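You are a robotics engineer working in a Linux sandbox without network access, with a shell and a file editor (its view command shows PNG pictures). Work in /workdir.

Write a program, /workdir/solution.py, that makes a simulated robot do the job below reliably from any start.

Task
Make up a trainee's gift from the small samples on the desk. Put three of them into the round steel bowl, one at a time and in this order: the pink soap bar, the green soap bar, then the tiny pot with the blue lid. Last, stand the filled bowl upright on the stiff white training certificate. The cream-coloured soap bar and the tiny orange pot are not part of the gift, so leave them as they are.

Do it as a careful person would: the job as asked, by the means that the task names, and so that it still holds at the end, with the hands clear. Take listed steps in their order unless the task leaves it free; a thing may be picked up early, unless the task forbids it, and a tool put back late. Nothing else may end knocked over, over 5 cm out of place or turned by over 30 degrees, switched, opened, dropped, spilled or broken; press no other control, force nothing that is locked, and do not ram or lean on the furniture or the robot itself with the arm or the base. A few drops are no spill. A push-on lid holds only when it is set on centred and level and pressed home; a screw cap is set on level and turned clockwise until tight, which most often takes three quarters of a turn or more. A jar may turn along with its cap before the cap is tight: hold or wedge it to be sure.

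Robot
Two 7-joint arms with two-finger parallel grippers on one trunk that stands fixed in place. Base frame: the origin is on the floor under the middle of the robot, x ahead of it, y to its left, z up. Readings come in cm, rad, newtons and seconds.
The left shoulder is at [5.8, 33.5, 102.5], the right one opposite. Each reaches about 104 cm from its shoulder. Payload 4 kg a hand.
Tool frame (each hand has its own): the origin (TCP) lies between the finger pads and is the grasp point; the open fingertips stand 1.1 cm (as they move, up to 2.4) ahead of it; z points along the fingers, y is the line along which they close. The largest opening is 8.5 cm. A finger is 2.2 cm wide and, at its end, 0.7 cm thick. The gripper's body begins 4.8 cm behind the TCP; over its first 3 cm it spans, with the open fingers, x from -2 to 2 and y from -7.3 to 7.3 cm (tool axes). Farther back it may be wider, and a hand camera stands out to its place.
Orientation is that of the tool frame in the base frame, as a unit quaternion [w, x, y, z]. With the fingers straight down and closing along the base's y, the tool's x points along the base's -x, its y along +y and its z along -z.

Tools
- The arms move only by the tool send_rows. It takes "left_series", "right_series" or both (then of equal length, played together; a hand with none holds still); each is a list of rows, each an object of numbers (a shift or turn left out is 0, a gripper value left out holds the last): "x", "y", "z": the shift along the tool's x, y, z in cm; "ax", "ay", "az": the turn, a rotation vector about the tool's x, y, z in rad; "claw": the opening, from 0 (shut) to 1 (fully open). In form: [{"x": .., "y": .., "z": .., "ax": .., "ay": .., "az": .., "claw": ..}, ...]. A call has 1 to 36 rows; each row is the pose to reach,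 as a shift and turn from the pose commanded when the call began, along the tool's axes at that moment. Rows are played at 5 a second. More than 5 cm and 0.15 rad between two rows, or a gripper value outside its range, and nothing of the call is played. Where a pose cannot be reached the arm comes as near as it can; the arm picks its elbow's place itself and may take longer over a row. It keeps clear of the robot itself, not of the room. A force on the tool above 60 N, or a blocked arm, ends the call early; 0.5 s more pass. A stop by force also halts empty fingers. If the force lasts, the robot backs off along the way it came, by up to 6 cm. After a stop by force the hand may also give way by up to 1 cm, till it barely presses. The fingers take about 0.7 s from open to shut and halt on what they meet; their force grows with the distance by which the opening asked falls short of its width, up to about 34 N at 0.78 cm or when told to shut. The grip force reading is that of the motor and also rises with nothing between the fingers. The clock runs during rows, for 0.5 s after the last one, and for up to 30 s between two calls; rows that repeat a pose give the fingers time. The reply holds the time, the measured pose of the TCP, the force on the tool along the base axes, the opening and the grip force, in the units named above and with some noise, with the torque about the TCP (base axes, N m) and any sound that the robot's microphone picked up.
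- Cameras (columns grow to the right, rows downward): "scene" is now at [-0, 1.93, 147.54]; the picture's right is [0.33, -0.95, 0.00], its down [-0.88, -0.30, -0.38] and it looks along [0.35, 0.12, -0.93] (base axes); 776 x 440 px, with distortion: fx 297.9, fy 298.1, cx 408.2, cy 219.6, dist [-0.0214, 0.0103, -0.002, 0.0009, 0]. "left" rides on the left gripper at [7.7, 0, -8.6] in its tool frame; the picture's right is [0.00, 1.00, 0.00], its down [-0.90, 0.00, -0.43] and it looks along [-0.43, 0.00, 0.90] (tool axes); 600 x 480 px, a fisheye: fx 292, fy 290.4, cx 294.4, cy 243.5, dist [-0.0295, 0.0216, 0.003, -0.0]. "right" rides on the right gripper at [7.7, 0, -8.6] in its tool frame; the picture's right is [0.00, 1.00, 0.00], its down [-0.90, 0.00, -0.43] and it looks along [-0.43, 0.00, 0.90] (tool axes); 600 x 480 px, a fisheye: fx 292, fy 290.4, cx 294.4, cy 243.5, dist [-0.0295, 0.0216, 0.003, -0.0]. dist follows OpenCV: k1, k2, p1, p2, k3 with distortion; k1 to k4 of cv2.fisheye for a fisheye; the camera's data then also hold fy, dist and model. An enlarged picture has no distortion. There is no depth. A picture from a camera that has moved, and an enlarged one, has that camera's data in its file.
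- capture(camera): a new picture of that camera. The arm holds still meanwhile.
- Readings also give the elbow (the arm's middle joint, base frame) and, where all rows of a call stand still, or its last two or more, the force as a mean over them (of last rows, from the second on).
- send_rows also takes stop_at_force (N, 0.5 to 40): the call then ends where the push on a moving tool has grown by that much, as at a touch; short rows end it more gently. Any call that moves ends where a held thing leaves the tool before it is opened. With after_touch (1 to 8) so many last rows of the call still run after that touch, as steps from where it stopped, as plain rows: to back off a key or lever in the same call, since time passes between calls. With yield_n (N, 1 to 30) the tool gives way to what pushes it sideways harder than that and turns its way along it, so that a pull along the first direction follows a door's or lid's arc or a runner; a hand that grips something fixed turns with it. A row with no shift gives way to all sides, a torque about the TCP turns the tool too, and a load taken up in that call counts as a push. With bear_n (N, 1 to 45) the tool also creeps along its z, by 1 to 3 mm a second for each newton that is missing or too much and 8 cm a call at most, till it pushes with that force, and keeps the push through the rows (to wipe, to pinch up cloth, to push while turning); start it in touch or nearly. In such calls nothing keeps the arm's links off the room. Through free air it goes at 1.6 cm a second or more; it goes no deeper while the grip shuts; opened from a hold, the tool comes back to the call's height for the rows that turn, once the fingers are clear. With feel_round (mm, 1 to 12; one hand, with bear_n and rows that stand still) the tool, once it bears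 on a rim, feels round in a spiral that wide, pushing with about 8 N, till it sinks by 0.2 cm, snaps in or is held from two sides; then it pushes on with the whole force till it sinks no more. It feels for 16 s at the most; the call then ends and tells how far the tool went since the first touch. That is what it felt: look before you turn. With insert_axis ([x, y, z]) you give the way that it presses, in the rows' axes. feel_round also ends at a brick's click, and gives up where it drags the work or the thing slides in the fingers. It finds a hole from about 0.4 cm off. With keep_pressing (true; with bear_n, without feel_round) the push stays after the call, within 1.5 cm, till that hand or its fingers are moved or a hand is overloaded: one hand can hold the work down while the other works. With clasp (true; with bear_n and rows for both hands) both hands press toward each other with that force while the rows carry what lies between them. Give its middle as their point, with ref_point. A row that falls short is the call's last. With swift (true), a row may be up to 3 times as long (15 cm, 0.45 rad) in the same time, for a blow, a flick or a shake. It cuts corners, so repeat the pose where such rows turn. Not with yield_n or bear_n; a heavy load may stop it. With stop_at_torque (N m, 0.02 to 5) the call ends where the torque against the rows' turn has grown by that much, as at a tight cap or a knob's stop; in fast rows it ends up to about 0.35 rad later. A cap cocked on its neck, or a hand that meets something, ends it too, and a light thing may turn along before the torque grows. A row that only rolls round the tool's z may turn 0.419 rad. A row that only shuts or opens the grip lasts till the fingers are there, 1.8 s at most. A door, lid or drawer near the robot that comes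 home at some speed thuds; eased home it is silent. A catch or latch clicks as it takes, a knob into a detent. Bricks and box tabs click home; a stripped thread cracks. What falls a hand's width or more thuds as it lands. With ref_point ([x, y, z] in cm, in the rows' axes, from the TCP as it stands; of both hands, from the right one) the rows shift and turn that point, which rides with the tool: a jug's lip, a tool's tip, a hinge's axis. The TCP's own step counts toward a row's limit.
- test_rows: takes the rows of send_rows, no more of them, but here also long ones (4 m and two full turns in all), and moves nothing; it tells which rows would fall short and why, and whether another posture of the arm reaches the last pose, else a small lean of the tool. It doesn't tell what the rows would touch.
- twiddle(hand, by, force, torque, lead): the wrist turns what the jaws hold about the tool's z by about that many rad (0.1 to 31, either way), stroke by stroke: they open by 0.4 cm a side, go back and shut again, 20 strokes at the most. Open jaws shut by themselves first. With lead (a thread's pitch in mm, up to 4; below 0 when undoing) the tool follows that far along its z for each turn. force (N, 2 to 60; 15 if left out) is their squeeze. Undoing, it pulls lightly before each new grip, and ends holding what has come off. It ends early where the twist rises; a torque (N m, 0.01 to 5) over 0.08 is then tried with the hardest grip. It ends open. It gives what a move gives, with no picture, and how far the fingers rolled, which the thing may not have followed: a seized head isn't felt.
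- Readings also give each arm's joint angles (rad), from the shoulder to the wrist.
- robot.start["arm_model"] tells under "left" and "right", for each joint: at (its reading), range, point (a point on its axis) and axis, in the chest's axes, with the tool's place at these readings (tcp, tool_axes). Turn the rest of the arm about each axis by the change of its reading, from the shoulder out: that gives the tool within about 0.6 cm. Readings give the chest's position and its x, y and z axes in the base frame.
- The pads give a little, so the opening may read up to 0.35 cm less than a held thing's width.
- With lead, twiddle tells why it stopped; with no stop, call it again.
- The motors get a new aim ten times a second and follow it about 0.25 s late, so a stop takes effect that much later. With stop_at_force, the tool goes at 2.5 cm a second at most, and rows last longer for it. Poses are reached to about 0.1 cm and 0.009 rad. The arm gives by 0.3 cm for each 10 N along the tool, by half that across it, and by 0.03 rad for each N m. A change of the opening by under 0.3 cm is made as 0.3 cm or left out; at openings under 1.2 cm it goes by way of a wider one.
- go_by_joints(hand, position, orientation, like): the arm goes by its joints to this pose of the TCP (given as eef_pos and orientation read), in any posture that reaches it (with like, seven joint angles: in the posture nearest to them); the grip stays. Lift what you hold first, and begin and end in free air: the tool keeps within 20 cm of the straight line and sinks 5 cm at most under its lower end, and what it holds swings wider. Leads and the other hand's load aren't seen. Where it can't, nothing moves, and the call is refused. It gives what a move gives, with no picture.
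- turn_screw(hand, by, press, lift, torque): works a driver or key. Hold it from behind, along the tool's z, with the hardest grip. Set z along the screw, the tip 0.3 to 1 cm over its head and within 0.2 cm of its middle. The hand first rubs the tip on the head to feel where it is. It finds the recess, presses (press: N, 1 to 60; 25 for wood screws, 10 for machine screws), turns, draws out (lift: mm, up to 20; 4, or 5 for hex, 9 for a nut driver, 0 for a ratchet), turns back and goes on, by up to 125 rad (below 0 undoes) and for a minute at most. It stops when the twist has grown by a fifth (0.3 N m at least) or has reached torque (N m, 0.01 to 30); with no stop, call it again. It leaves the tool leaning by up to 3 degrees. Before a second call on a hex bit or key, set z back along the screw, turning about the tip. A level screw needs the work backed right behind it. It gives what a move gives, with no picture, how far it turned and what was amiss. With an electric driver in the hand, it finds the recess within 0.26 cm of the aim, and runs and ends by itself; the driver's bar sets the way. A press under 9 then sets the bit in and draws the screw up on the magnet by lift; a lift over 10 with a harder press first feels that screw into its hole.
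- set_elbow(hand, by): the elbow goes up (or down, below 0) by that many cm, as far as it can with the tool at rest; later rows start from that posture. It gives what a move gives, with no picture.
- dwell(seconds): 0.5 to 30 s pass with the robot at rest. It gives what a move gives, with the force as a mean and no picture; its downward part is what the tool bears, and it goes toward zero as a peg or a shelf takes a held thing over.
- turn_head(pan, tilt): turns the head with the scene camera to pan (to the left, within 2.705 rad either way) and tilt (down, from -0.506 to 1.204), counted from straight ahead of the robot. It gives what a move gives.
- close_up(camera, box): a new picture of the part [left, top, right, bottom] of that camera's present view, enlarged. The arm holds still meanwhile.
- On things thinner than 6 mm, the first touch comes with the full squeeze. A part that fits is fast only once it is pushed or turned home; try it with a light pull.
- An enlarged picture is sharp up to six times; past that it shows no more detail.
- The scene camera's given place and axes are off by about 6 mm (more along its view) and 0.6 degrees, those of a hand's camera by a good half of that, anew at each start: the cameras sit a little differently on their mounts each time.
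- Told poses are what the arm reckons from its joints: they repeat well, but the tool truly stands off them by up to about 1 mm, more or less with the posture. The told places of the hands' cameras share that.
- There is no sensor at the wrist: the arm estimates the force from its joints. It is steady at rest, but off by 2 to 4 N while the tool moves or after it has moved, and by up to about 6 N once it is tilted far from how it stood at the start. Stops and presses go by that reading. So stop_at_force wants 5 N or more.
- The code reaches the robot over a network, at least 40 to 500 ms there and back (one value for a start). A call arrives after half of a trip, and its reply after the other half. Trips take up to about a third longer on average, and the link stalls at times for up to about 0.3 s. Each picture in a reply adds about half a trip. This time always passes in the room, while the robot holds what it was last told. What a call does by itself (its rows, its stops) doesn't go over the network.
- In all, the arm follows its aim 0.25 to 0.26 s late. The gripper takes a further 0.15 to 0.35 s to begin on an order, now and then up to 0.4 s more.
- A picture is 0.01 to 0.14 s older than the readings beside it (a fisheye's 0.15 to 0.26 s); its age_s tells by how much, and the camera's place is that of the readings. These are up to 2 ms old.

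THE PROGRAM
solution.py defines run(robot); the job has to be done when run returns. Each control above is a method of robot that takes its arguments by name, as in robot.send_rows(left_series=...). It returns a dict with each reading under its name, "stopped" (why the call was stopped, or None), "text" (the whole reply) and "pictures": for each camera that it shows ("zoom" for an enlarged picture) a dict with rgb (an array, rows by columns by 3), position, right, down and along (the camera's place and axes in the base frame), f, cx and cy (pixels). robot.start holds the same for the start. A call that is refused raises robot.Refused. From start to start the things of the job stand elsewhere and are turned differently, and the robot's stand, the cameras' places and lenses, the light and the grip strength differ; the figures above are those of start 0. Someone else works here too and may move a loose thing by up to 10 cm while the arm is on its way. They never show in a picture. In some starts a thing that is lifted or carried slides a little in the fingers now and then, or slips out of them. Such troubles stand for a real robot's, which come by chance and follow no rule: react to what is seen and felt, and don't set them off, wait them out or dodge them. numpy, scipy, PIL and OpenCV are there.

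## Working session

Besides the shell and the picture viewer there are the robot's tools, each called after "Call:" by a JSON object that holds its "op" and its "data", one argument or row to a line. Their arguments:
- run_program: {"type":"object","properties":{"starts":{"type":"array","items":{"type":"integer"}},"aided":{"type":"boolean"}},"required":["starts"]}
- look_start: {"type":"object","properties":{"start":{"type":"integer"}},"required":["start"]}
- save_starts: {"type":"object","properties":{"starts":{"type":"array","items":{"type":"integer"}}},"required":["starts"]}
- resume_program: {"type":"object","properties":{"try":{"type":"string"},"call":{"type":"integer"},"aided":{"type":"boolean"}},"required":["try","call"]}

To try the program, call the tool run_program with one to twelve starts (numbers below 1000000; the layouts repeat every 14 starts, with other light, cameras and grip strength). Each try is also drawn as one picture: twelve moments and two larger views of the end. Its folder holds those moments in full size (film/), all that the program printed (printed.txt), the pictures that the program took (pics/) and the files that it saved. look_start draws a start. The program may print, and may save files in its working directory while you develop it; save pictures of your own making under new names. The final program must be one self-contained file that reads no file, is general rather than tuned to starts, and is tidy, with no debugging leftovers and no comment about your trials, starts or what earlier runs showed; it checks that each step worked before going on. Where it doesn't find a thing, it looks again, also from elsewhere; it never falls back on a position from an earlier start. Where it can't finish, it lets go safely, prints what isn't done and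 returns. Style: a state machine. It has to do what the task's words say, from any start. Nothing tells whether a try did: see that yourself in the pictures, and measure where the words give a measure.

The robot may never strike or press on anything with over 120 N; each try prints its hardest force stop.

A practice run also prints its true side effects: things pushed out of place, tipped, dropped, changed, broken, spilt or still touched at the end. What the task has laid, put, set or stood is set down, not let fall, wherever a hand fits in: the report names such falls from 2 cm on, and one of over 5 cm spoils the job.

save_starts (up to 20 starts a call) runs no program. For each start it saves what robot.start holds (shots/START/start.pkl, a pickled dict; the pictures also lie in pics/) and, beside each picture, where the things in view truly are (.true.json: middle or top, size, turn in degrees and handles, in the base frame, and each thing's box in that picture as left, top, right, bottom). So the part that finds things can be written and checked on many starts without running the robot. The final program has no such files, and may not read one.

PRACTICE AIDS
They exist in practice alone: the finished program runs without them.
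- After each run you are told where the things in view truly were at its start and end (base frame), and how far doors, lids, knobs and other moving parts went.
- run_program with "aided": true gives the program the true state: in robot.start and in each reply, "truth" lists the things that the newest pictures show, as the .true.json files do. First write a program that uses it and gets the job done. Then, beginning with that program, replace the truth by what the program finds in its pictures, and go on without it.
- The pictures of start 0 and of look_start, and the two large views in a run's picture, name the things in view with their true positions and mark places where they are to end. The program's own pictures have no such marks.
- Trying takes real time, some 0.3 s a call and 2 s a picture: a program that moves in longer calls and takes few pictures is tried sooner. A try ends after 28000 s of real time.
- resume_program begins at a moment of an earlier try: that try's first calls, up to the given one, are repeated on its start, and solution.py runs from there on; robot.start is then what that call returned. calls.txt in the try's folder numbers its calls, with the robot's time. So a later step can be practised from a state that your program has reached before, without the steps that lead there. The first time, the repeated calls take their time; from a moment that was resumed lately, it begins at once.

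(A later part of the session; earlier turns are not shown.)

View /workdir/m.png

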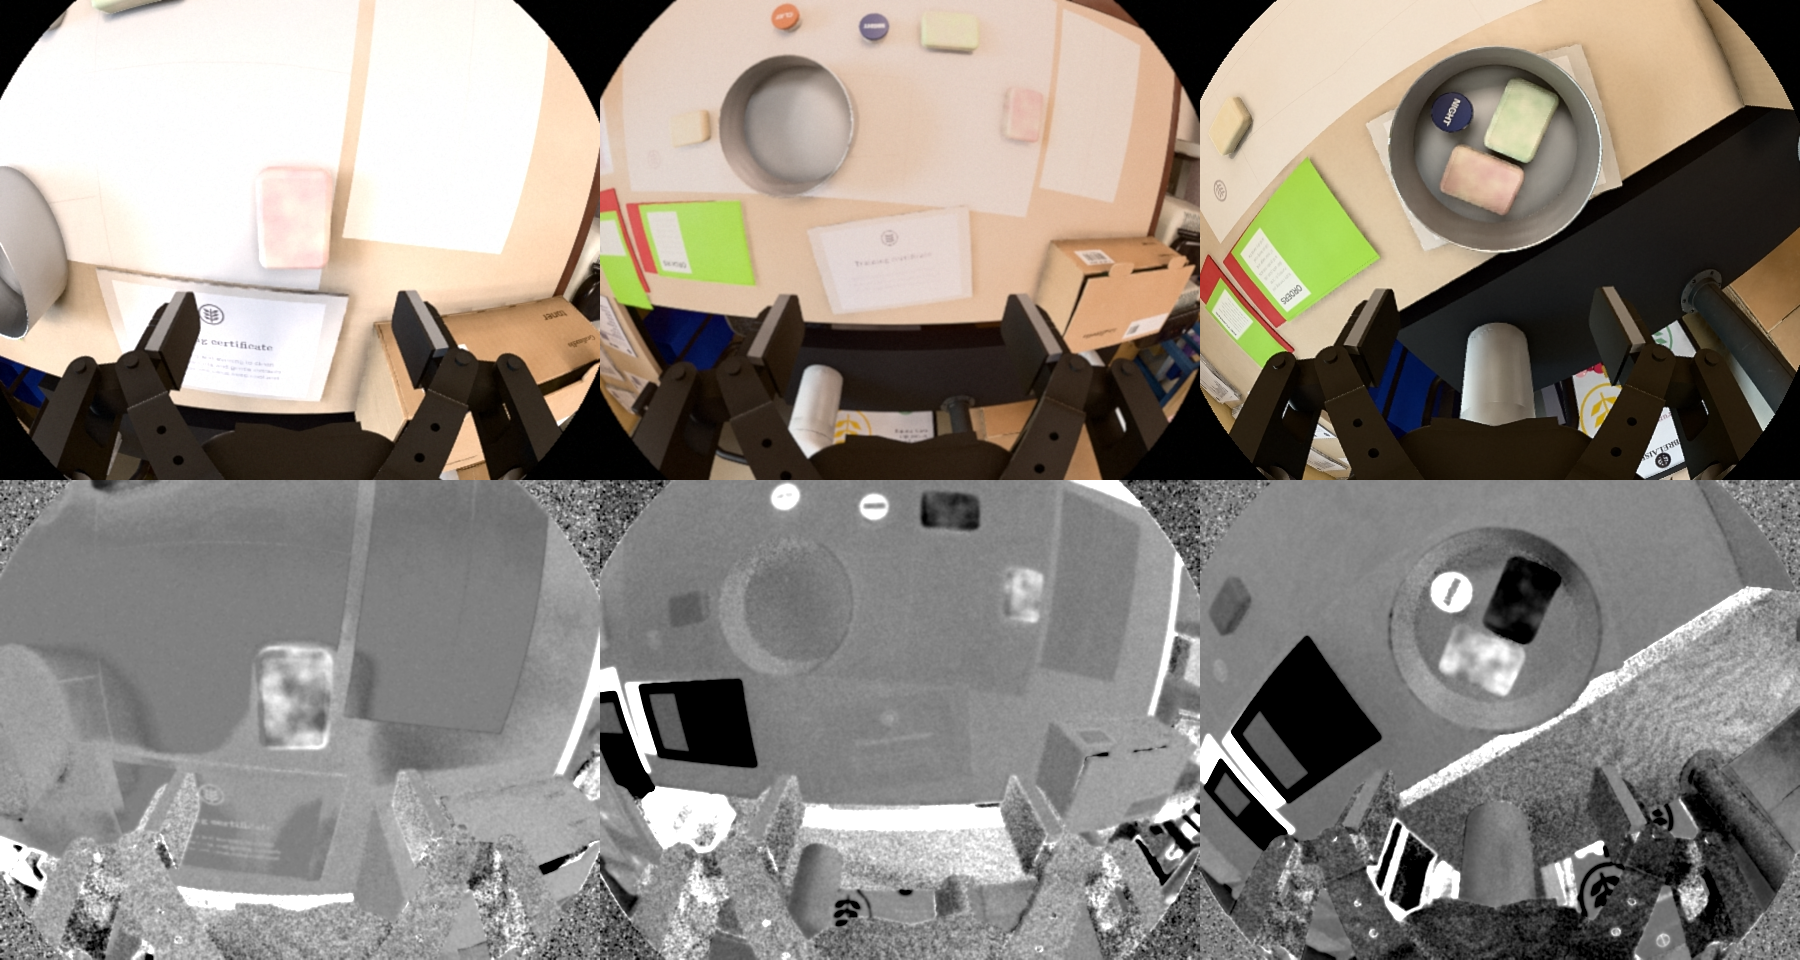

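```bash
cd /workdir/dev; ls -la; cat p0_head.py
```

```text
total 1056
drwxr-xr-x 2 agent agent   4096 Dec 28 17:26 .
drwxr-xr-x 8 agent agent   4096 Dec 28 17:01 ..
-rw-r--r-- 1 agent agent   7157 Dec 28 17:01 aided_job.py
-rw-r--r-- 1 agent agent   2598 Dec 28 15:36 base.py
-rw-r--r-- 1 agent agent   2349 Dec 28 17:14 c1.py
-rw-r--r-- 1 agent agent    909 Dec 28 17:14 c2.py
-rw-r--r-- 1 agent agent   1267 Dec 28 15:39 cam.py
-rw-r--r-- 1 agent agent 954622 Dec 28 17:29 cands.pkl
-rw-r--r-- 1 agent agent    278 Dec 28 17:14 data.py
-rw-r--r-- 1 agent agent   1121 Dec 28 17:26 e1.py
-rw-r--r-- 1 agent agent   2331 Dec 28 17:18 e2.py
-rw-r--r-- 1 agent agent   2288 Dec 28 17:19 e3.py
-rw-r--r-- 1 agent agent    943 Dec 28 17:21 e4.py
-rw-r--r-- 1 agent agent    912 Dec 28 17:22 e5.py
-rw-r--r-- 1 agent agent   1299 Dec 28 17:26 e6.py
-rw-r--r-- 1 agent agent   1172 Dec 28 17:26 e7.py
-rw-r--r-- 1 agent agent    430 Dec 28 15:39 mont.py
-rw-r--r-- 1 agent agent   2073 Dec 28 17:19 mounts.json
-rw-r--r-- 1 agent agent   5513 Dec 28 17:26 p0_head.py
-rw-r--r-- 1 agent agent  14549 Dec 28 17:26 p1_see.py
-rw-r--r-- 1 agent agent   7210 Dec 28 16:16 p2_plan.py
-rw-r--r-- 1 agent agent   3181 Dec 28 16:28 p3_arm.py
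-rw-r--r-- 1 agent agent    424 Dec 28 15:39 t1.py
-rw-r--r-- 1 agent agent    753 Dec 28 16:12 t2.py
-rw-r--r-- 1 agent agent   1677 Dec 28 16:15 t3.py
"""Make up the trainee's gift: three samples into the bowl, the bowl onto the certificate.

The left arm does the work and finds everything with its hand camera.
Lengths are in cm, angles in rad, and places in the base frame.
"""
from collections import Counter, defaultdict
from dataclasses import dataclass, replace
from itertools import product

import cv2
import numpy as np
from scipy.optimize import least_squares
from scipy.spatial.transform import Rotation

DESK_Z = 75.0
BAR_SIZE = (7.6, 5.2, 2.4)
POT_SIZE = (3.9, 3.9, 2.8)
CARD_SIZE = (25.0, 17.0, 0.5)
BOWL_SIZE = (18.0, 18.0, 7.5)
BOWL_INSIDE_RADIUS = 8.45
BOWL_WALL_RADIUS = 8.7
BOWL_FLOOR = 0.85

PINK, GREEN, CREAM = "pink soap bar", "green soap bar", "cream soap bar"
BLUE, ORANGE = "pot with the blue lid", "orange pot"
BOWL, CARD = "steel bowl", "training certificate"
GIFT = (PINK, GREEN, BLUE)
SAMPLES = (PINK, GREEN, CREAM, BLUE, ORANGE)

SHOULDER = np.array([5.8, 33.5, 102.5])
WRIST_TO_TCP = 31.0
WRIST_REACH = (27.0, 71.5)
YAW_RANGE = 2.3
FULL_OPENING = 8.5
CAMERA_PLACE = np.array([7.7, 0.0, -8.6])
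MOUNT_ERROR = np.array([0.3, 0.3, 0.5, 0.005, 0.005, 0.005])
UP = np.array([0.0, 0.0, 1.0])
FINGERS_DOWN = np.diag([1.0, -1.0, -1.0])


# ---------------------------------------------------------------- geometry

def wrap(angle, period=2 * np.pi):
    return (angle + period / 2) % period - period / 2


def turn_z(yaw):
    return Rotation.from_rotvec(np.multiply.outer(yaw, UP)).as_matrix()


def tool_axes(attitude):
    """Axes of a downward tool for (yaw, tilt of the closing line, lean about that line)."""
    return Rotation.from_euler("ZXY", attitude).as_matrix() @ FINGERS_DOWN


def bearing(place):
    """Direction in which the arm reaches out to a place."""
    offset = np.asarray(place)[..., :2] - SHOULDER[:2]
    return np.arctan2(offset[..., 1], offset[..., 0])


def reachable(place, attitude):
    wrist = place - WRIST_TO_TCP * tool_axes(attitude)[..., 2]
    stretch = np.linalg.norm(wrist - SHOULDER, axis=-1)
    twist = np.abs(np.asarray(attitude)[..., 0] - bearing(wrist))
    return (stretch > WRIST_REACH[0]) & (stretch < WRIST_REACH[1]) & (twist < YAW_RANGE)


def prism_distance(beside, above):
    """Signed distance from a prism, given those from its side and from its top."""
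    outside = np.hypot(np.maximum(beside, 0), np.maximum(above, 0))
    return outside + np.minimum(np.maximum(beside, above), 0)


@dataclass(frozen=True)
class Thing:
    """An upright prism with rounded vertical edges; foot is the middle of its underside."""
    name: str
    foot: np.ndarray
    yaw: float
    size: tuple
    rounding: float

    @property
    def top(self):
        return self.foot[2] + self.size[2]

    @property
    def crown(self):
        return self.foot + self.size[2] * UP

    @property
    def bearing_level(self):
        return self.foot[2] + BOWL_FLOOR if self.name == BOWL else self.top

    @property
    def is_round(self):
        return 2 * self.rounding >= self.size[0]

    def gap(self, points):
        """Signed distance of points from the footprint, seen from above."""
        local = np.abs((points[..., :2] - self.foot[:2]) @ turn_z(self.yaw)[:2, :2])
        local -= np.array(self.size[:2]) / 2 - self.rounding
        return prism_distance(local[..., 0], local[..., 1]) - self.rounding

    def distance(self, points):
        return prism_distance(self.gap(points), points[..., 2] - self.top)

    def outline(self, height=0.0, count=32):
        """Points evenly spread round the thing at a height above its foot."""
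        angle = np.linspace(0, 2 * np.pi, 64, endpoint=False) + np.pi / 64
        rays = np.c_[np.cos(angle), np.sin(angle)]
        ring = np.sign(rays) * (np.array(self.size[:2]) / 2 - self.rounding) + self.rounding * rays
        ring = resample(ring, count)
        return np.c_[ring, np.full(count, height)] @ turn_z(self.yaw).T + self.foot


def resample(polygon, count):
    """Points evenly spread along a closed polygon."""
    closed = np.vstack([polygon, polygon[:1]])
    run = np.r_[0, np.cumsum(np.linalg.norm(np.diff(closed, axis=0), axis=1))]
    stops = np.linspace(0, run[-1], count, endpoint=False)
    return np.column_stack([np.interp(stops, run, column) for column in closed.T])


def fingertip_lead(opening):
    """How far the fingertips stand ahead of the TCP; they swing forward as they shut."""
    return np.sqrt(5.75 ** 2 - (opening / 2 - 0.57) ** 2) - 3.3


def hand_points(opening):
    """Points on the outside of the fingers, the palm and the camera, in the tool frame."""
    # (half width, out from the pad, back from the tip)
    finger = [(1.1, 0.0, 0.0), (1.1, 0.7, 0.0), (0.8, 1.3, 0.7), (1.1, 0.0, 2.0), (1.0, 1.9, 2.0),
              (1.2, 2.5, 3.3), (1.4, 3.1, 4.6), (1.4, 3.2, 5.6), (1.4, 3.4, 6.6), (1.4, 3.7, 8.0)]
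    corners = [(x, min(opening / 2 + out, 7.4), fingertip_lead(opening) - back) for x, out, back in finger]
    corners += [(2.0, 2.0, -4.8), (3.8, 2.0, -7.5), (5.5, 1.8, -8.0)]
    points = [(sx * x, sy * y, z) for x, y, z in corners for sx in (-1, 1) for sy in (-1, 1)]
    points += [(x, y, z) for x, z in ((6.3, -7.7), (9.3, -7.0), (10.3, -9.5)) for y in (-2.0, 2.0)]
    return np.array(points)


def clearance(points, obstacles):
    """Least distance between each set of points (last two axes) and the obstacles."""
    least = np.full(points.shape[:-2], np.inf)
    for obstacle in obstacles:
        least = np.minimum(least, obstacle.distance(points).min(axis=-1))
    return least
```

```bash
cd /workdir/dev; cat p1_see.py
```

```text
# ---------------------------------------------------------------- seeing

@dataclass(frozen=True)
class Look:
    """How a thing shows in (light, warmth, tint, pallor), log colours relative to white paper."""
    shape: Thing
    band: tuple         # heights over its foot between which its outline is taken
    step: tuple         # the step in light, warmth or tint that counts as an edge
    bounds: dict        # channel: the range of its own colour
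    stand_out: tuple    # channel, and by how much it differs there from what is around it
    least_view: float
    least_support: float


LIGHT, WARMTH, TINT, PALLOR = range(4)
COLOUR_AXES = np.array([[0.33, 0.34, 0.33], [0.5, 0.5, -1.0], [0.75, -1.25, 0.5], [0.84, -1.16, 0.32]], np.float32)


def shape_of(name, size, rounding):
    return Thing(name, DESK_Z * UP, 0.0, size, rounding)


def bar_look(name, bounds, stand_out):
    return Look(shape_of(name, BAR_SIZE, 0.7), (0.3, 2.1), (0.3, 0.08, 0.025),
                {LIGHT: (-0.55, 0.3), **bounds}, (TINT, stand_out), 0.7, 0.55)


def pot_look(name, step, bounds, stand_out):
    return Look(shape_of(name, POT_SIZE, 1.95), (1.8, 2.8), step, bounds, stand_out, 0.7, 0.7)


LOOKS = {
    BOWL: Look(shape_of(BOWL, BOWL_SIZE, 9.0), (7.5, 7.5), (0.08, 0.06, 0.2),
               {LIGHT: (-1.4, 0.1), WARMTH: (-0.3, 0.2), TINT: (-0.06, 0.06)}, None, 0.6, 0.9),
    PINK: bar_look(PINK, {WARMTH: (-0.12, 0.26), TINT: (0.02, 0.13)}, 0.018),
    GREEN: bar_look(GREEN, {WARMTH: (-0.1, 0.3), PALLOR: (-0.16, -0.03)}, -0.02),
    BLUE: pot_look(BLUE, (0.5, 0.08, 0.1), {LIGHT: (-2.0, -0.05), WARMTH: (-1.3, -0.06), TINT: (-0.05, 0.4)},
                   (WARMTH, -0.06)),
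    CREAM: bar_look(CREAM, {WARMTH: (0.03, 0.3), TINT: (-0.06, -0.01), PALLOR: (-0.024, 0.02)}, -0.01),
    ORANGE: pot_look(ORANGE, (0.5, 0.15, 0.05), {LIGHT: (-0.9, 0.0), WARMTH: (0.12, 1.0), TINT: (0.05, 0.3)},
                     (TINT, 0.04)),
    CARD: Look(shape_of(CARD, CARD_SIZE, 0.1), (0.5, 0.5), (0.05, 0.04, 0.2),
               {LIGHT: (-0.8, 0.3), WARMTH: (-0.3, 0.1), TINT: (-0.04, 0.04)}, None, 0.35, 0.85),
}
WORK_AREA = ((12.0, 92.0), (-36.0, 68.0))
CELL = 0.4
EDGE_INSET = 0.08


class View:
    """A picture of the hand camera; `mount` corrects the camera's told place and axes."""

    def __init__(self, picture, mount):
        self.lens = picture
        told = np.column_stack([picture["right"], picture["down"], picture["along"]])
        self.position = picture["position"] + told @ mount[:3]
        self.axes = told @ Rotation.from_rotvec(mount[3:]).as_matrix()
        levels = np.log(cv2.GaussianBlur(picture["rgb"].astype(np.float32), (0, 0), 0.8) + 12)
        paleness = levels.min(axis=2)
        white = np.median(levels[paleness >= np.percentile(paleness, 80)], axis=0)
        self.colours = (levels - white) @ COLOUR_AXES.T
        self.blurred = cv2.GaussianBlur(self.colours, (0, 0), 1.5)
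        self.clear = np.zeros(paleness.shape, np.uint8)
        cv2.circle(self.clear, (round(picture["cx"]), round(picture["cy"])), round(1.06 * picture["f"]), 1, -1)
        self.clear[[0, -1]] = self.clear[:, [0, -1]] = 0
        self.bowl = None

    def pixels(self, points):
        x, y, z = np.moveaxis((points - self.position) @ self.axes, -1, 0)
        aside = np.hypot(x, y) + 1e-9
        angle = np.arctan2(aside, z)
        scale = angle * np.polyval([*self.lens["dist"][::-1], 1], angle ** 2) / aside
        return np.stack([self.lens["f"] * x * scale + self.lens["cx"],
                         self.lens["fy"] * y * scale + self.lens["cy"]], axis=-1).astype(np.float32)

    def cast(self, points, level):
        """Where the camera's rays through the points meet a level."""
        rays = points - self.position
        return self.position + rays * (level - self.position[2]) / rays[..., 2:]

    def hide(self, points, margin):
        """Leave out the part of the picture that a convex body covers, and some pixels more."""
        hull = cv2.convexHull(self.pixels(points).clip(-2000, 2000).astype(np.int32))
        cv2.fillConvexPoly(self.clear, hull, 0)
        cv2.polylines(self.clear, [hull], True, 0, 2 * margin)

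    def behind_bowl(self, points):
        low, high = ((ends - self.bowl.foot) @ [1, 1j, 0] for ends in (points, self.cast(points, self.bowl.top)))
        nearest = low + (high - low) * np.clip((low / (low - high + 1e-9)).real, 0, 1)
        within = np.maximum(np.abs(low), np.abs(high)) < BOWL_WALL_RADIUS
        within &= points[..., 2] > self.bowl.foot[2] + BOWL_FLOOR
        return (np.abs(nearest) < BOWL_WALL_RADIUS + 0.5) & ~within

    def sample(self, points, blurred=False):
        """Colours at a 2-d array of points, and which of them are in clear view."""
        pixels = self.pixels(points)
        colours = cv2.remap(self.blurred if blurred else self.colours, pixels, None, cv2.INTER_LINEAR)
        clear = cv2.remap(self.clear, pixels, None, cv2.INTER_NEAREST) > 0
        return colours, clear if self.bowl is None else clear & ~self.behind_bowl(points)

    def silhouette(self, thing, count=96):
        """The thing's outline as the camera sees it, cast on the level of its top, with normals."""
        rings = np.vstack([thing.outline(height, 200) for height in LOOKS[thing.name].band])
        ring = resample(cv2.convexHull(self.cast(rings, thing.top)[:, :2].astype(np.float32))[:, 0], count)
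        normals = np.cross(np.c_[np.roll(ring, -1, axis=0) - np.roll(ring, 1, axis=0), np.zeros(count)], UP)
        normals /= np.linalg.norm(normals, axis=1, keepdims=True)
        return np.c_[ring, np.full(count, thing.top)] - EDGE_INSET * normals, normals


@dataclass(frozen=True)
class Sighting:
    thing: Thing
    in_view: float      # share of its outline that is in clear view
    support: float      # share of that which shows as its edge
    colour: np.ndarray
    ink: float          # share of its top that bears fine print


def edge_strength(view, name, ring, normals, offsets):
    """How clear an edge lies at each offset along each normal, from 0 to 1; NaN where hidden."""
    spread = 1.6 * np.linalg.norm(ring - view.position, axis=1)[:, None] / view.lens["f"]
    along = np.cross(normals, UP)[:, None]
    step, clear = 0, True
    for side, slide in product((-1, 1), (-1, 0, 1)):
        points = ring[:, None] + (offsets + side * spread)[..., None] * normals[:, None]
        colours, seen = view.sample(points + 1.5 * slide * spread[..., None] * along)
        step, clear = step + side * colours[..., :PALLOR] / 3, clear & seen
    step = np.linalg.norm(step / LOOKS[name].step, axis=-1)
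    return np.where(clear, step / (step + 1), np.nan)


def fit_outline(view, thing, reach=1.2, free_height=False):
    """Shift and turn a thing, by up to about `reach`, until its outline lies on the picture's edges."""
    strides = np.arange(-4, 5)
    trials = np.array(list(product(strides, strides, [0] if thing.is_round else strides,
                                   strides[2:-2] if free_height else [0])))
    trials = trials[np.argsort(np.abs(trials).sum(axis=1), kind="stable")]
    for stride in np.geomspace(reach / 4, 0.025, 4):
        ring, normals = view.silhouette(thing)
        spokes = ring - thing.crown
        radius = np.linalg.norm(spokes, axis=1).mean()
        effects = np.c_[normals[:, :2], np.cross(spokes, normals)[:, 2] / radius,
                        (spokes * normals).sum(axis=1) / radius]
        strength = edge_strength(view, thing.name, ring, normals, np.arange(-28, 29) * stride / 2)
        strength = cv2.blur(np.nan_to_num(strength, nan=0.25), (3 if stride > 0.1 else 1, 1))
        columns = np.rint(2 * trials @ effects.T).astype(int).clip(-28, 28) + 28
        x, y, turn, growth = trials[strength[np.arange(len(ring)), columns].sum(axis=1).argmax()] * stride
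        crown = view.position + (thing.crown + [x, y, 0] - view.position) / (1 + growth / radius)
        thing = replace(thing, foot=crown - thing.size[2] * UP, yaw=thing.yaw + turn / radius)
    return thing


def sight(view, thing, reach=1.2, free_height=False):
    """Fit a thing to the picture near its given pose, and tell how well the picture bears it out."""
    look = LOOKS[thing.name]
    thing = fit_outline(view, thing, reach, free_height)
    ring, normals = view.silhouette(thing)
    strength = edge_strength(view, thing.name, ring, normals, np.array([-0.12, 0, 0.12])).max(axis=1)
    visible, supported = np.isfinite(strength), strength > 0.42
    x, y = np.array(thing.size[:2]) * (0.33 if thing.is_round else 0.4)
    face = np.moveaxis(np.mgrid[-x:x:100j, -y:y:68j, 0:1], 0, -1)[:, :, 0]
    colours, clear = view.sample(face @ turn_z(thing.yaw).T + thing.crown)
    colour = np.median(colours[clear], axis=0) if clear.any() else np.full(4, np.nan)
    if look.stand_out:
        channel, least = look.stand_out
        around = view.sample((ring + 0.45 * normals)[None], blurred=True)[0][0]
        supported &= (colour - around)[:, channel] / least > 1
    kernel = np.ones((11, 11), np.uint8)
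    dark = cv2.morphologyEx(cv2.GaussianBlur(colours[..., LIGHT], (0, 0), 0.7), cv2.MORPH_BLACKHAT, kernel)
    ink = (dark > 0.06) & (cv2.erode(clear.astype(np.uint8), kernel) > 0)
    return Sighting(thing, visible.mean(), supported.sum() / max(visible.sum(), 1), colour, ink.mean())


def has_colour(look, colours):
    return np.all([(low < colours[..., channel]) & (colours[..., channel] < high)
                   for channel, (low, high) in look.bounds.items()], axis=0)


def rough_places(view, look, count=3):
    """Places in the work area where edges run as the thing's outline does, around its colour."""
    shape = look.shape
    (x0, x1), (y0, y1) = WORK_AREA
    grid = np.moveaxis(np.mgrid[x0:x1:CELL, y0:y1:CELL, 0:1], 0, -1)[:, :, 0] + shape.foot
    colours, clear = view.sample(grid + np.mean(look.band) * UP, blurred=True)
    steps = [1.5 * np.gradient(colours[..., :PALLOR] / np.float32(look.step), axis=axis) for axis in (0, 1)]
    doubled = ((steps[0] + 1j * steps[1]) ** 2).sum(axis=-1)
    doubled *= cv2.erode(clear.astype(np.uint8), np.ones((3, 3))) / (np.abs(doubled) + 0.5)
    layers = [cv2.GaussianBlur(part.astype(np.float32), (0, 0), 0.8) for part in (doubled.real, doubled.imag)]
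    half = int(np.hypot(*shape.size[:2]) / 2 / CELL) + 2
    yaws = np.linspace(0, np.pi, 1 if shape.is_round else int(2 * shape.size[0]), endpoint=False)
    scores = []
    for yaw in yaws:
        ring = replace(shape, yaw=yaw).outline(0, 240) @ [1, 1j, 0]
        along = np.roll(ring, -1) - np.roll(ring, 1)
        pattern = np.zeros((2 * half + 1, 2 * half + 1), complex)
        cells = tuple(np.rint(part / CELL).astype(int) + half for part in (ring.real, ring.imag))
        np.add.at(pattern, cells, -(along / np.abs(along)) ** 2 / len(ring))
        scores.append(sum(cv2.filter2D(layer, -1, part, borderType=cv2.BORDER_CONSTANT)
                          for layer, part in zip(layers, (pattern.real, pattern.imag))))
    core = (int(0.8 * shape.size[1] / CELL) | 1,) * 2
    coloured = cv2.blur(np.float32(has_colour(look, colours) & clear), core)
    score = np.max(scores, axis=0) * (coloured >= 0.4 * cv2.blur(np.float32(clear), core))
    for _ in range(count):
        cell = np.unravel_index(score.argmax(), score.shape)
        if score[cell] < 0.12:
            return
        yield replace(shape, foot=grid[cell], yaw=yaws[np.argmax([layer[cell] for layer in scores])])
        score[np.linalg.norm(grid - grid[cell], axis=-1) < 0.6 * shape.size[1]] = 0


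def resting_poses(view, rough, others):
    """The thing slid along the camera's ray onto each surface that could bear it there."""
    height = np.mean(LOOKS[rough.name].band) * UP
    bowl = others.get(BOWL)
    for bearer in (None, *others.values()):
        level = DESK_Z if bearer is None else bearer.bearing_level
        foot = view.cast(rough.foot + height, level + height[2]) - height
        if bearer is None:
            borne = bowl is None or bowl.gap(foot) > 0
        else:
            borne = bearer.gap(foot) < 0 and rough.name != CARD and (rough.name != BOWL or bearer.name == CARD)
        if borne:
            yield replace(rough, foot=foot)


def is_convincing(view, sighting):
    thing, look = sighting.thing, LOOKS[sighting.thing.name]
    slope = np.linalg.norm((thing.crown - view.position)[:2]) / (view.position[2] - thing.top)
    return sighting.in_view > look.least_view and sighting.support > look.least_support and slope < 1.15


def locate(view, name, known):
    """Where the picture shows a thing, or None: first tried where it was last seen, then anywhere."""
    sightings = []
    if name in known:
        again = sight(view, known[name])
        if is_convincing(view, again):
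            if again.support > 0.9:
                return again.thing
            sightings.append(again)
    others = {other: thing for other, thing in known.items() if other != name}
    for rough in rough_places(view, LOOKS[name]):
        for thing in resting_poses(view, rough, others):
            sighting = sight(view, thing)
            telling = has_colour(LOOKS[name], sighting.colour)
            if name == CARD and (BOWL not in known or known[BOWL].gap(thing.foot) > 3):
                telling &= sighting.ink > 0.008 and sighting.in_view > 0.6
            if telling and is_convincing(view, sighting):
                sightings.append(sighting)
    return max(sightings, key=lambda sighting: sighting.support).thing if sightings else None


def fit_mount(looks):
    """The correction of the camera's place and axes that makes (view, things) pairs agree."""
    tracks = defaultdict(list)
    for view, things in looks:
        for thing in things:
            ray = fit_outline(view, thing, free_height=True).crown - view.position
            tracks[thing.name].append((view, ray @ view.axes, thing.top))

    def scatter(track, mount):
        spots = []
        for view, ray, level in track:
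            origin = view.position + view.axes @ mount[:3]
            ray = view.axes @ Rotation.from_rotvec(mount[3:]).apply(ray)
            spots.append((origin + ray * (level - origin[2]) / ray[2])[:2])
        return (spots - np.mean(spots, axis=0)).ravel()

    unmoved = [track for track in tracks.values() if np.abs(scatter(track, np.zeros(6))).max() < 1.3]

    def misfit(mount):
        return np.concatenate([scatter(track, mount) / 0.06 for track in unmoved] + [mount / MOUNT_ERROR])

    return least_squares(misfit, np.zeros(6), loss="soft_l1", x_scale=MOUNT_ERROR).x
```

```bash
cd /workdir/dev; cat p2_plan.py p3_arm.py aided_job.py
```

```text
# ---------------------------------------------------------------- planning

@dataclass(frozen=True)
class Grip:
    """A tool pose, the opening to have there, and the width that the fingers hold."""
    place: np.ndarray
    attitude: np.ndarray
    opening: float
    width: float


def plan_pick(thing, obstacles, shunned=()):
    """The most comfortable grip from above that is in reach and clear of the obstacles."""
    if thing.is_round:
        sides = [(yaw, thing.size[0]) for yaw in np.arange(-np.pi, np.pi, np.pi / 12)]
    else:
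        sides = [(thing.yaw + quarter * np.pi / 2, thing.size[1 - quarter % 2]) for quarter in range(4)]
    outward = bearing(thing.foot)
    easy_lean = -0.3 if thing.is_round else 0.0
    best, best_score = None, -np.inf
    for (yaw, width), spare in product(sides, (3.2, 2.0, 1.0)):
        yaw = outward + wrap(yaw - outward)
        opening = min(width + spare, FULL_OPENING)
        attitudes = np.array(list(product([yaw], np.linspace(-0.3, 0.3, 7), np.linspace(-0.6, 0.6, 9))))
        axes = tool_axes(attitudes)
        pad = np.array([0, 0, fingertip_lead(width) - 0.8])
        places = thing.foot + max(thing.size[2] - 1.4, 1.4) * UP - axes @ pad
        hand = places[:, None] + hand_points(opening) @ axes.transpose(0, 2, 1)
        lift = np.maximum(thing.foot[2] + 0.3 - hand[..., 2].min(axis=1), 0)
        places += lift[:, None] * UP
        room = clearance(hand + lift[:, None, None] * UP, obstacles)
        score = (2 * np.minimum(np.minimum(room, (opening - width) / 2), 1.0) + 0.1 * np.minimum(room, 2.5)
                 + 0.05 * (opening - width) - 0.5 * width - 4 * np.abs(attitudes[:, 1])
                 - np.abs(attitudes[:, 2] - easy_lean) - 0.15 * abs(yaw - outward))
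        score -= sum(abs(wrap(yaw - other)) < 0.4 for other in shunned)
        usable = (room > 0) & reachable(places, attitudes) & reachable(places + 10 * UP, attitudes)
        score[~usable] = -np.inf
        pick = np.argmax(score)
        if score[pick] > best_score:
            best, best_score = Grip(places[pick], attitudes[pick], opening, width), score[pick]
    return best


def room_left(bowl, contents, shape, feet, yaws):
    """Radius of the widest free spot on the bowl's floor, for each place of one more thing."""
    grid = np.mgrid[-7:7.1:0.5, -7:7.1:0.5].reshape(2, -1).T
    free = BOWL_INSIDE_RADIUS - np.linalg.norm(grid, axis=1)
    grid = grid + bowl.foot[:2]
    for other in contents:
        free = np.minimum(free, other.gap(grid))
    grid, free = grid[free > 1.5], free[free > 1.5]
    if not len(grid):
        return np.zeros(len(feet))
    local = (grid - feet[:, None, :2]) @ turn_z(yaws)[:, :2, :2]
    return np.minimum(free, replace(shape, foot=np.zeros(3), yaw=0.0).gap(local)).max(axis=1)


def plan_release(thing, grip, bowl, contents, more_to_come):
    """Where to set the gripped thing down in the bowl: on the floor, else on what lies there.

    The hand is wider than the bowl allows near its wall, so it may tip the thing a little:
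    one edge then touches down, and the thing settles flat as the fingers open.
    Returns the tool pose and where the thing comes to lie.
    """
    opening = min(grip.width + 1.0, FULL_OPENING)
    unturn = turn_z(-grip.attitude[0])
    body = np.vstack([thing.outline(0, 20), thing.outline(thing.size[2], 10)])
    body = (body - grip.place) @ unturn.T @ tool_axes([0, 0, grip.attitude[2]])
    foot = unturn @ (thing.foot - grip.place)
    lying = (thing.outline(0, 20) - thing.foot) @ unturn.T
    spots = np.mgrid[-6.3:6.4:0.3, -6.3:6.4:0.3, 0:1].reshape(3, -1).T
    yaws = bearing(bowl.foot) + np.arange(-12, 13) * np.pi / 18
    floor = bowl.foot[2] + BOWL_FLOOR
    tips = [(0, 0), (0.2, 0), (-0.2, 0), (0.38, 0), (-0.38, 0), (0, 0.2), (0, -0.2)]

    for support in [None] + sorted(contents, key=lambda other: -other.top):
        level = floor if support is None else support.top
        best, best_score = None, -np.inf
        for tilt, lean in tips:
            axes = tool_axes([0, tilt, grip.attitude[2] + lean])
            tipped = body @ axes.T
            place = -tipped[:20].mean(axis=0) * [1, 1, 0] + (level - tipped[:, 2].min()) * UP
            points = np.vstack([tipped + place, hand_points(opening) @ axes.T + place, lying + level * UP])
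            shifted = spots[:, None] + points
            wall = prism_distance(BOWL_INSIDE_RADIUS - np.linalg.norm(shifted[..., :2], axis=-1),
                                  shifted[..., 2] - bowl.top).min(axis=1)
            shifted, wall, fitting = shifted[wall > 0.2], wall[wall > 0.2], spots[wall > 0.2]
            for yaw in yaws if len(wall) else ():
                turn, origin = turn_z(yaw).T, bowl.foot * [1, 1, 0]
                attitude = np.array([yaw, tilt, grip.attitude[2] + lean])
                places, feet = (fitting + place) @ turn + origin, fitting @ turn + origin + level * UP
                others = [other for other in contents if other.top > level + 0.2]
                room = np.minimum(wall, clearance(shifted @ turn + origin, others))
                usable = (room > 0.2) & reachable(places, attitude) & reachable(places + 10 * UP, attitude)
                if support is not None:
                    usable &= support.gap(feet) < -min(support.size[:2]) / 4
                if not usable.any():
                    continue
                places, feet, room = places[usable], feet[usable], room[usable]
                heading = thing.yaw - grip.attitude[0] + yaw
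                score = (4 * np.minimum(room, 0.6) + 0.1 * np.minimum(room, 1.5)
                         - 0.5 * abs(tilt) - 1.0 * abs(lean) - 0.03 * abs(yaw - grip.attitude[0]))
                if more_to_come:
                    score += room_left(bowl, contents, thing, feet, np.full(len(feet), heading))
                pick = np.argmax(score)
                if score[pick] > best_score:
                    best_score = score[pick]
                    best = (Grip(places[pick], attitude, opening, grip.width),
                            replace(thing, foot=feet[pick], yaw=heading), room[pick])
        if best is not None:
            return best
    return None


def plan_rim_grips(bowl, card, obstacles):
    """Grips on the bowl's wall to take it up and to set it down on the card's middle."""
    best, best_score = None, -np.inf
    for heading, hand, lean in product(np.arange(0, 2 * np.pi, np.pi / 12), (-1, 1), (0, -0.25, 0.25)):
        spoke = BOWL_WALL_RADIUS * np.array([np.cos(heading), np.sin(heading), 0])
        spoke += (BOWL_SIZE[2] - 1.0) * UP
        attitude = np.array([wrap(heading + hand * np.pi / 2), 0, lean])
        take = Grip(bowl.foot + spoke, attitude, 3.6, 0.5)
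        leave = replace(take, place=card.foot + CARD_SIZE[2] * UP + spoke)
        if not all(reachable(g.place + rise * UP, attitude) for g in (take, leave) for rise in (0, 10)):
            continue
        room = clearance(take.place + hand_points(take.opening) @ tool_axes(attitude).T, obstacles)
        score = min(room, 1.5) + np.sin(heading) - 0.3 * abs(attitude[0]) - 2 * abs(lean)
        if room > 0.2 and score > best_score:
            best, best_score = take, score
    return best


# ---------------------------------------------------------------- the arm

class Trouble(Exception):
    """A step did not work out."""


class Arm:
    """Straight moves of one hand between (place, attitude) poses."""

    def __init__(self, robot, side):
        self.robot, self.side = robot, side
        self.reading = robot.start
        self.attitude = np.zeros(3)
        self.note(robot.start)

    def read(self, name):
        return self.reading[f"{self.side}_{name}"]

    @property
    def place(self):
        return np.array(self.read("eef_pos"))

    @property
    def axes(self):
        return Rotation.from_quat(np.roll(self.read("orientation"), -1)).as_matrix()

    @property
    def width(self):
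        return self.read("grip_width")

    def note(self, reading):
        """Take in a reading; the yaw is counted on without wrapping, as the wrist turns."""
        self.reading = reading
        attitude = Rotation.from_matrix(self.axes @ FINGERS_DOWN).as_euler("ZXY")
        attitude[0] = self.attitude[0] + wrap(attitude[0] - self.attitude[0])
        self.attitude = attitude

    def play(self, rows, **options):
        self.note(self.robot.send_rows(**{f"{self.side}_series": rows}, **options))
        return self.reading["stopped"]

    def move(self, place, attitude=None, opening=None, speed=3.0, touch=None):
        """Go to a pose, at about `speed` cm a row. Returns why the move was stopped, if it was."""
        start = np.r_[self.place, self.attitude]
        way = np.r_[place, self.attitude if attitude is None else attitude] - start
        count = int(np.ceil(max(np.linalg.norm(way[:3]) / speed, np.linalg.norm(way[3:]) / 0.11, 1)))
        shares = np.linspace(0, 1, count + 1)[1:]
        if touch is None:
            shares -= 0.25 * np.sin(2 * np.pi * shares) / (2 * np.pi)
        poses = start + np.outer(np.r_[shares, 1.0], way)
        options = {} if touch is None else {"stop_at_force": touch}
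        for part in np.array_split(poses, -(-len(poses) // 24)):
            shifts = (part[:, :3] - self.place) @ self.axes
            turns = Rotation.from_matrix(self.axes.T @ tool_axes(part[:, 3:])).as_rotvec()
            rows = [dict(zip(("x", "y", "z", "ax", "ay", "az"), map(float, row))) for row in np.c_[shifts, turns]]
            if opening is not None:
                rows[0]["claw"] = opening / FULL_OPENING
            stopped = self.play(rows, **options)
            if stopped:
                return stopped
            if np.linalg.norm(self.place - part[-1, :3]) > 1.0:
                return "the arm fell short"
        return None

    def take_posture(self, place, joints):
        """Go to a place with the fingers straight down, in the posture nearest to the given one."""
        orientation = np.roll(Rotation.from_matrix(FINGERS_DOWN).as_quat(), 1)
        reading = self.robot.go_by_joints(hand=self.side, position=list(map(float, place)),
                                          orientation=orientation.tolist(), like=list(joints))
        self.attitude = np.zeros(3)
        self.note(reading)

    def set_opening(self, opening):
        self.play([{"claw": opening / FULL_OPENING}] * 3)


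import pickle
LOG=open('log.txt','w')
def log(*a): print(*a, file=LOG, flush=True)
KIND = {PINK: 'soap', GREEN: 'soap', CREAM: 'soap', BLUE: 'pot', ORANGE: 'pot', BOWL: 'bowl', CARD: 'certificate'}
class Aided:
    def __init__(s, robot):
        s.robot = robot; s.arm = Arm(robot, 'left'); s.W = {}; s.raw = {}; s.shots = []; s.offset = None
    def absorb(s, truth):
        for kind in ('soap', 'pot', 'bowl', 'certificate'):
            ts = [t for t in truth if kind in t['name']]
            names = [n for n in KIND if KIND[n] == kind]
            if not all(n in s.raw for n in names):
                if len(ts) < len(names): continue
                if kind == 'soap':
                    ts.sort(key=lambda t: -t['centre'][1]); cream = ts.pop(0)
                    ts.sort(key=lambda t: abs(t['centre'][0] - cream['centre'][0] - 11) + abs(t['centre'][1] - cream['centre'][1] + 40))
                    ts = [ts[1], ts[0], cream]
                else: ts.sort(key=lambda t: t['centre'][1])
                for n, t in zip(names, ts): s.raw[n] = t
                continue
            from scipy.optimize import linear_sum_assignment as lsa
            if not ts: continue
            C = np.array([[np.sqrt(np.linalg.norm(np.subtract(t['centre'], s.raw[n]['centre']))) for n in names] for t in ts])
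            for i, j in zip(*lsa(C)):
                if C[i, j] ** 2 > 0.35 or abs(ts[i]['tilt'] - s.raw[names[j]]['tilt']) > 3:
                    if names[j] != s.held or True: log('      >', names[j], ts[i]['centre'], ts[i]['yaw'], ts[i]['tilt'], 'rel', (np.subtract(ts[i]['centre'], s.arm.place) @ s.arm.axes).round(2) if names[j] == s.held else '')
                s.raw[names[j]] = ts[i]
        for n, t in s.raw.items():
            size, rd = {'soap': (BAR_SIZE, .7), 'pot': (POT_SIZE, 1.95), 'bowl': (BOWL_SIZE, 9), 'certificate': (CARD_SIZE, .1)}[KIND[n]]
            s.W[n] = Thing(n, np.array([*t['centre'][:2], t['foot_top_z'][0]]), np.radians(t['yaw']), size, rd)
    held = None
    def look(s, tag, cam='left'):
        r = s.robot.capture(camera=cam); s.absorb(r['truth'])
        s.shots.append(dict(tag=tag, pic=r['pictures'][cam], truth=dict(s.raw), place=s.arm.place, axes=s.arm.axes, width=s.arm.width, held=s.held))
    def go(s, tag, *a, **k):
        why = s.arm.move(*a, **k); r = s.arm.reading
        log(tag, 't=%.1f' % r['time'], s.arm.place, s.arm.attitude.round(2), 'err %.2f' % np.linalg.norm(s.arm.place - a[0]), 'F', s.arm.read('contact_force'), 'w', s.arm.width, why and why[:90], [l for l in r['text'].split('\n') if not l.startswith(('left_', 'left joints', 'right', 'chest', 'head', 'time', 'stopped'))])
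        s.absorb(r['truth'])
        return why
    def grip(s, w):
        s.arm.set_opening(w); log('   opening', w, s.arm.width, s.arm.read('gripper_force')); s.absorb(s.arm.reading['truth'])
    def survey(s):
        s.go('up', [*s.arm.place[:2], max(s.arm.place[2], 95)])
        s.go('survey', [53, 16, 108], [0, 0, 0], FULL_OPENING); s.look('survey'); s.look('survey scene', 'scene')
    def over_bowl(s, z=92):
        b = s.W[BOWL]; y = bearing(b.foot)
        s.go('over bowl', b.foot * [1, 1, 0] + turn_z(y) @ [-4.5, 0, z], [y, 0, 0]); s.look('check')
    def item(s, n, cont):
        for attempt in range(4):
            for k in range(3):
                t = s.W[n]; g = plan_pick(t, [o for m, o in s.W.items() if m != n])
                s.go('hover', g.place + 10 * UP, g.attitude, g.opening); s.look('hover ' + n)
                if np.linalg.norm(s.W[n].foot - t.foot) < 0.6: break
            if s.go('descend', g.place, g.attitude, speed=0.6, touch=8):
                s.go('up', s.arm.place + 10 * UP); s.look('blocked'); continue
            s.grip(0); s.held = n
            s.go('lift', g.place + 10.5 * UP, speed=2.0); s.look('held ' + n)
            if s.arm.width > 3:
                b = s.W[BOWL]
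                for k in range(3):
                    b = s.W[BOWL]
                    rel, lying, room = plan_release(t, g, b, [s.W[c] for c in cont], n != BLUE)
                    log('   plan', lying.foot.round(2), np.degrees(lying.yaw).round(), 'room %.2f' % room)
                    why = s.go('carry', rel.place + 9.5 * UP, rel.attitude, speed=2.5); s.look('carry ' + n)
                    if why or np.linalg.norm(s.W[BOWL].foot - b.foot) < 0.4: break
            if s.arm.width > 3:
                for k in range(3):
                    s.go('lower', rel.place - 0.8 * UP, rel.attitude, speed=0.45, touch=6)
                    if s.arm.place[2] - rel.place[2] < 1.2 or s.arm.width < 3: break
                log('   above plan', (s.arm.place - rel.place).round(2))
                if s.arm.width > 3:
                    s.grip(rel.opening); s.held = None
                    s.go('retreat', s.arm.place + 10 * UP, speed=1.5)
            s.held = None
            s.go('up', [*s.arm.place[:2], max(s.arm.place[2], 89)])
            s.grip(FULL_OPENING)
            s.over_bowl()
            if s.W[BOWL].gap(s.W[n].foot) < 0: return
            s.survey()
    def run(s):
        r = Arm(s.robot, 'right'); park = np.array([36, -42, 114.])
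        b = lambda p: np.arctan2(p[1] + 33.5, p[0] - 5.8)
        log(r.move(park, r.attitude + [b(park) - b(r.place), 0, 0]), r.read('joint angles'))
        s.absorb(s.robot.start['truth'])
        s.arm.take_posture([50, 22, 108], [0.25, 0.3, 0, 1.4, 0, 1.45, -0.3]); log(s.arm.reading['text'])
        s.survey()
        if len(s.W) < 7:
            s.go('survey2', [60, 16, 108], [0, 0, -0.2]); s.look('survey2')
        cont = []
        for n in GIFT:
            s.item(n, cont); cont.append(n)
        for attempt in range(3):
            c = s.W[CARD]
            s.go('card', c.foot * [1, 1, 0] + [-2, 0, 98], [0, 0, 0]); s.look('card')
            for k in range(3):
                b = s.W[BOWL]; g = plan_rim_grips(b, s.W[CARD], [o for m, o in s.W.items() if m != BOWL])
                s.go('hover', g.place + 10 * UP, g.attitude, g.opening); s.look('hover bowl')
                if np.linalg.norm(s.W[BOWL].foot - b.foot) < 0.5: break
            if s.go('descend', g.place, g.attitude, speed=0.6, touch=8):
                s.go('up', s.arm.place + 10 * UP); continue
            s.grip(0); s.held = BOWL
            why = s.go('lift', g.place + 4 * UP, speed=1.0); s.look('held bowl')
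            goal = s.W[CARD].foot + CARD_SIZE[2] * UP + g.place - b.foot
            if not why:
                why = s.go('carry', goal + 3.5 * UP, speed=1.5); s.look('carry bowl'); s.look('carry bowl scene', 'scene')
            if not why:
                s.go('lower', goal - 0.6 * UP, speed=0.3, touch=7)
                log('   above plan', (s.arm.place - goal).round(2))
            s.grip(3.0); s.held = None
            s.go('up', s.arm.place + 8 * UP, speed=1.5)
            s.grip(FULL_OPENING)
            s.over_bowl(98)
            if np.linalg.norm(s.W[BOWL].foot[:2] - s.W[CARD].foot[:2]) < 1.5: break
        log('END', {n: (t['centre'], t['tilt']) for n, t in s.raw.items()})

def run(robot):
    job = Aided(robot)
    try: job.run()
    finally: pickle.dump(job.shots, open('shots.pkl', 'wb'))
```

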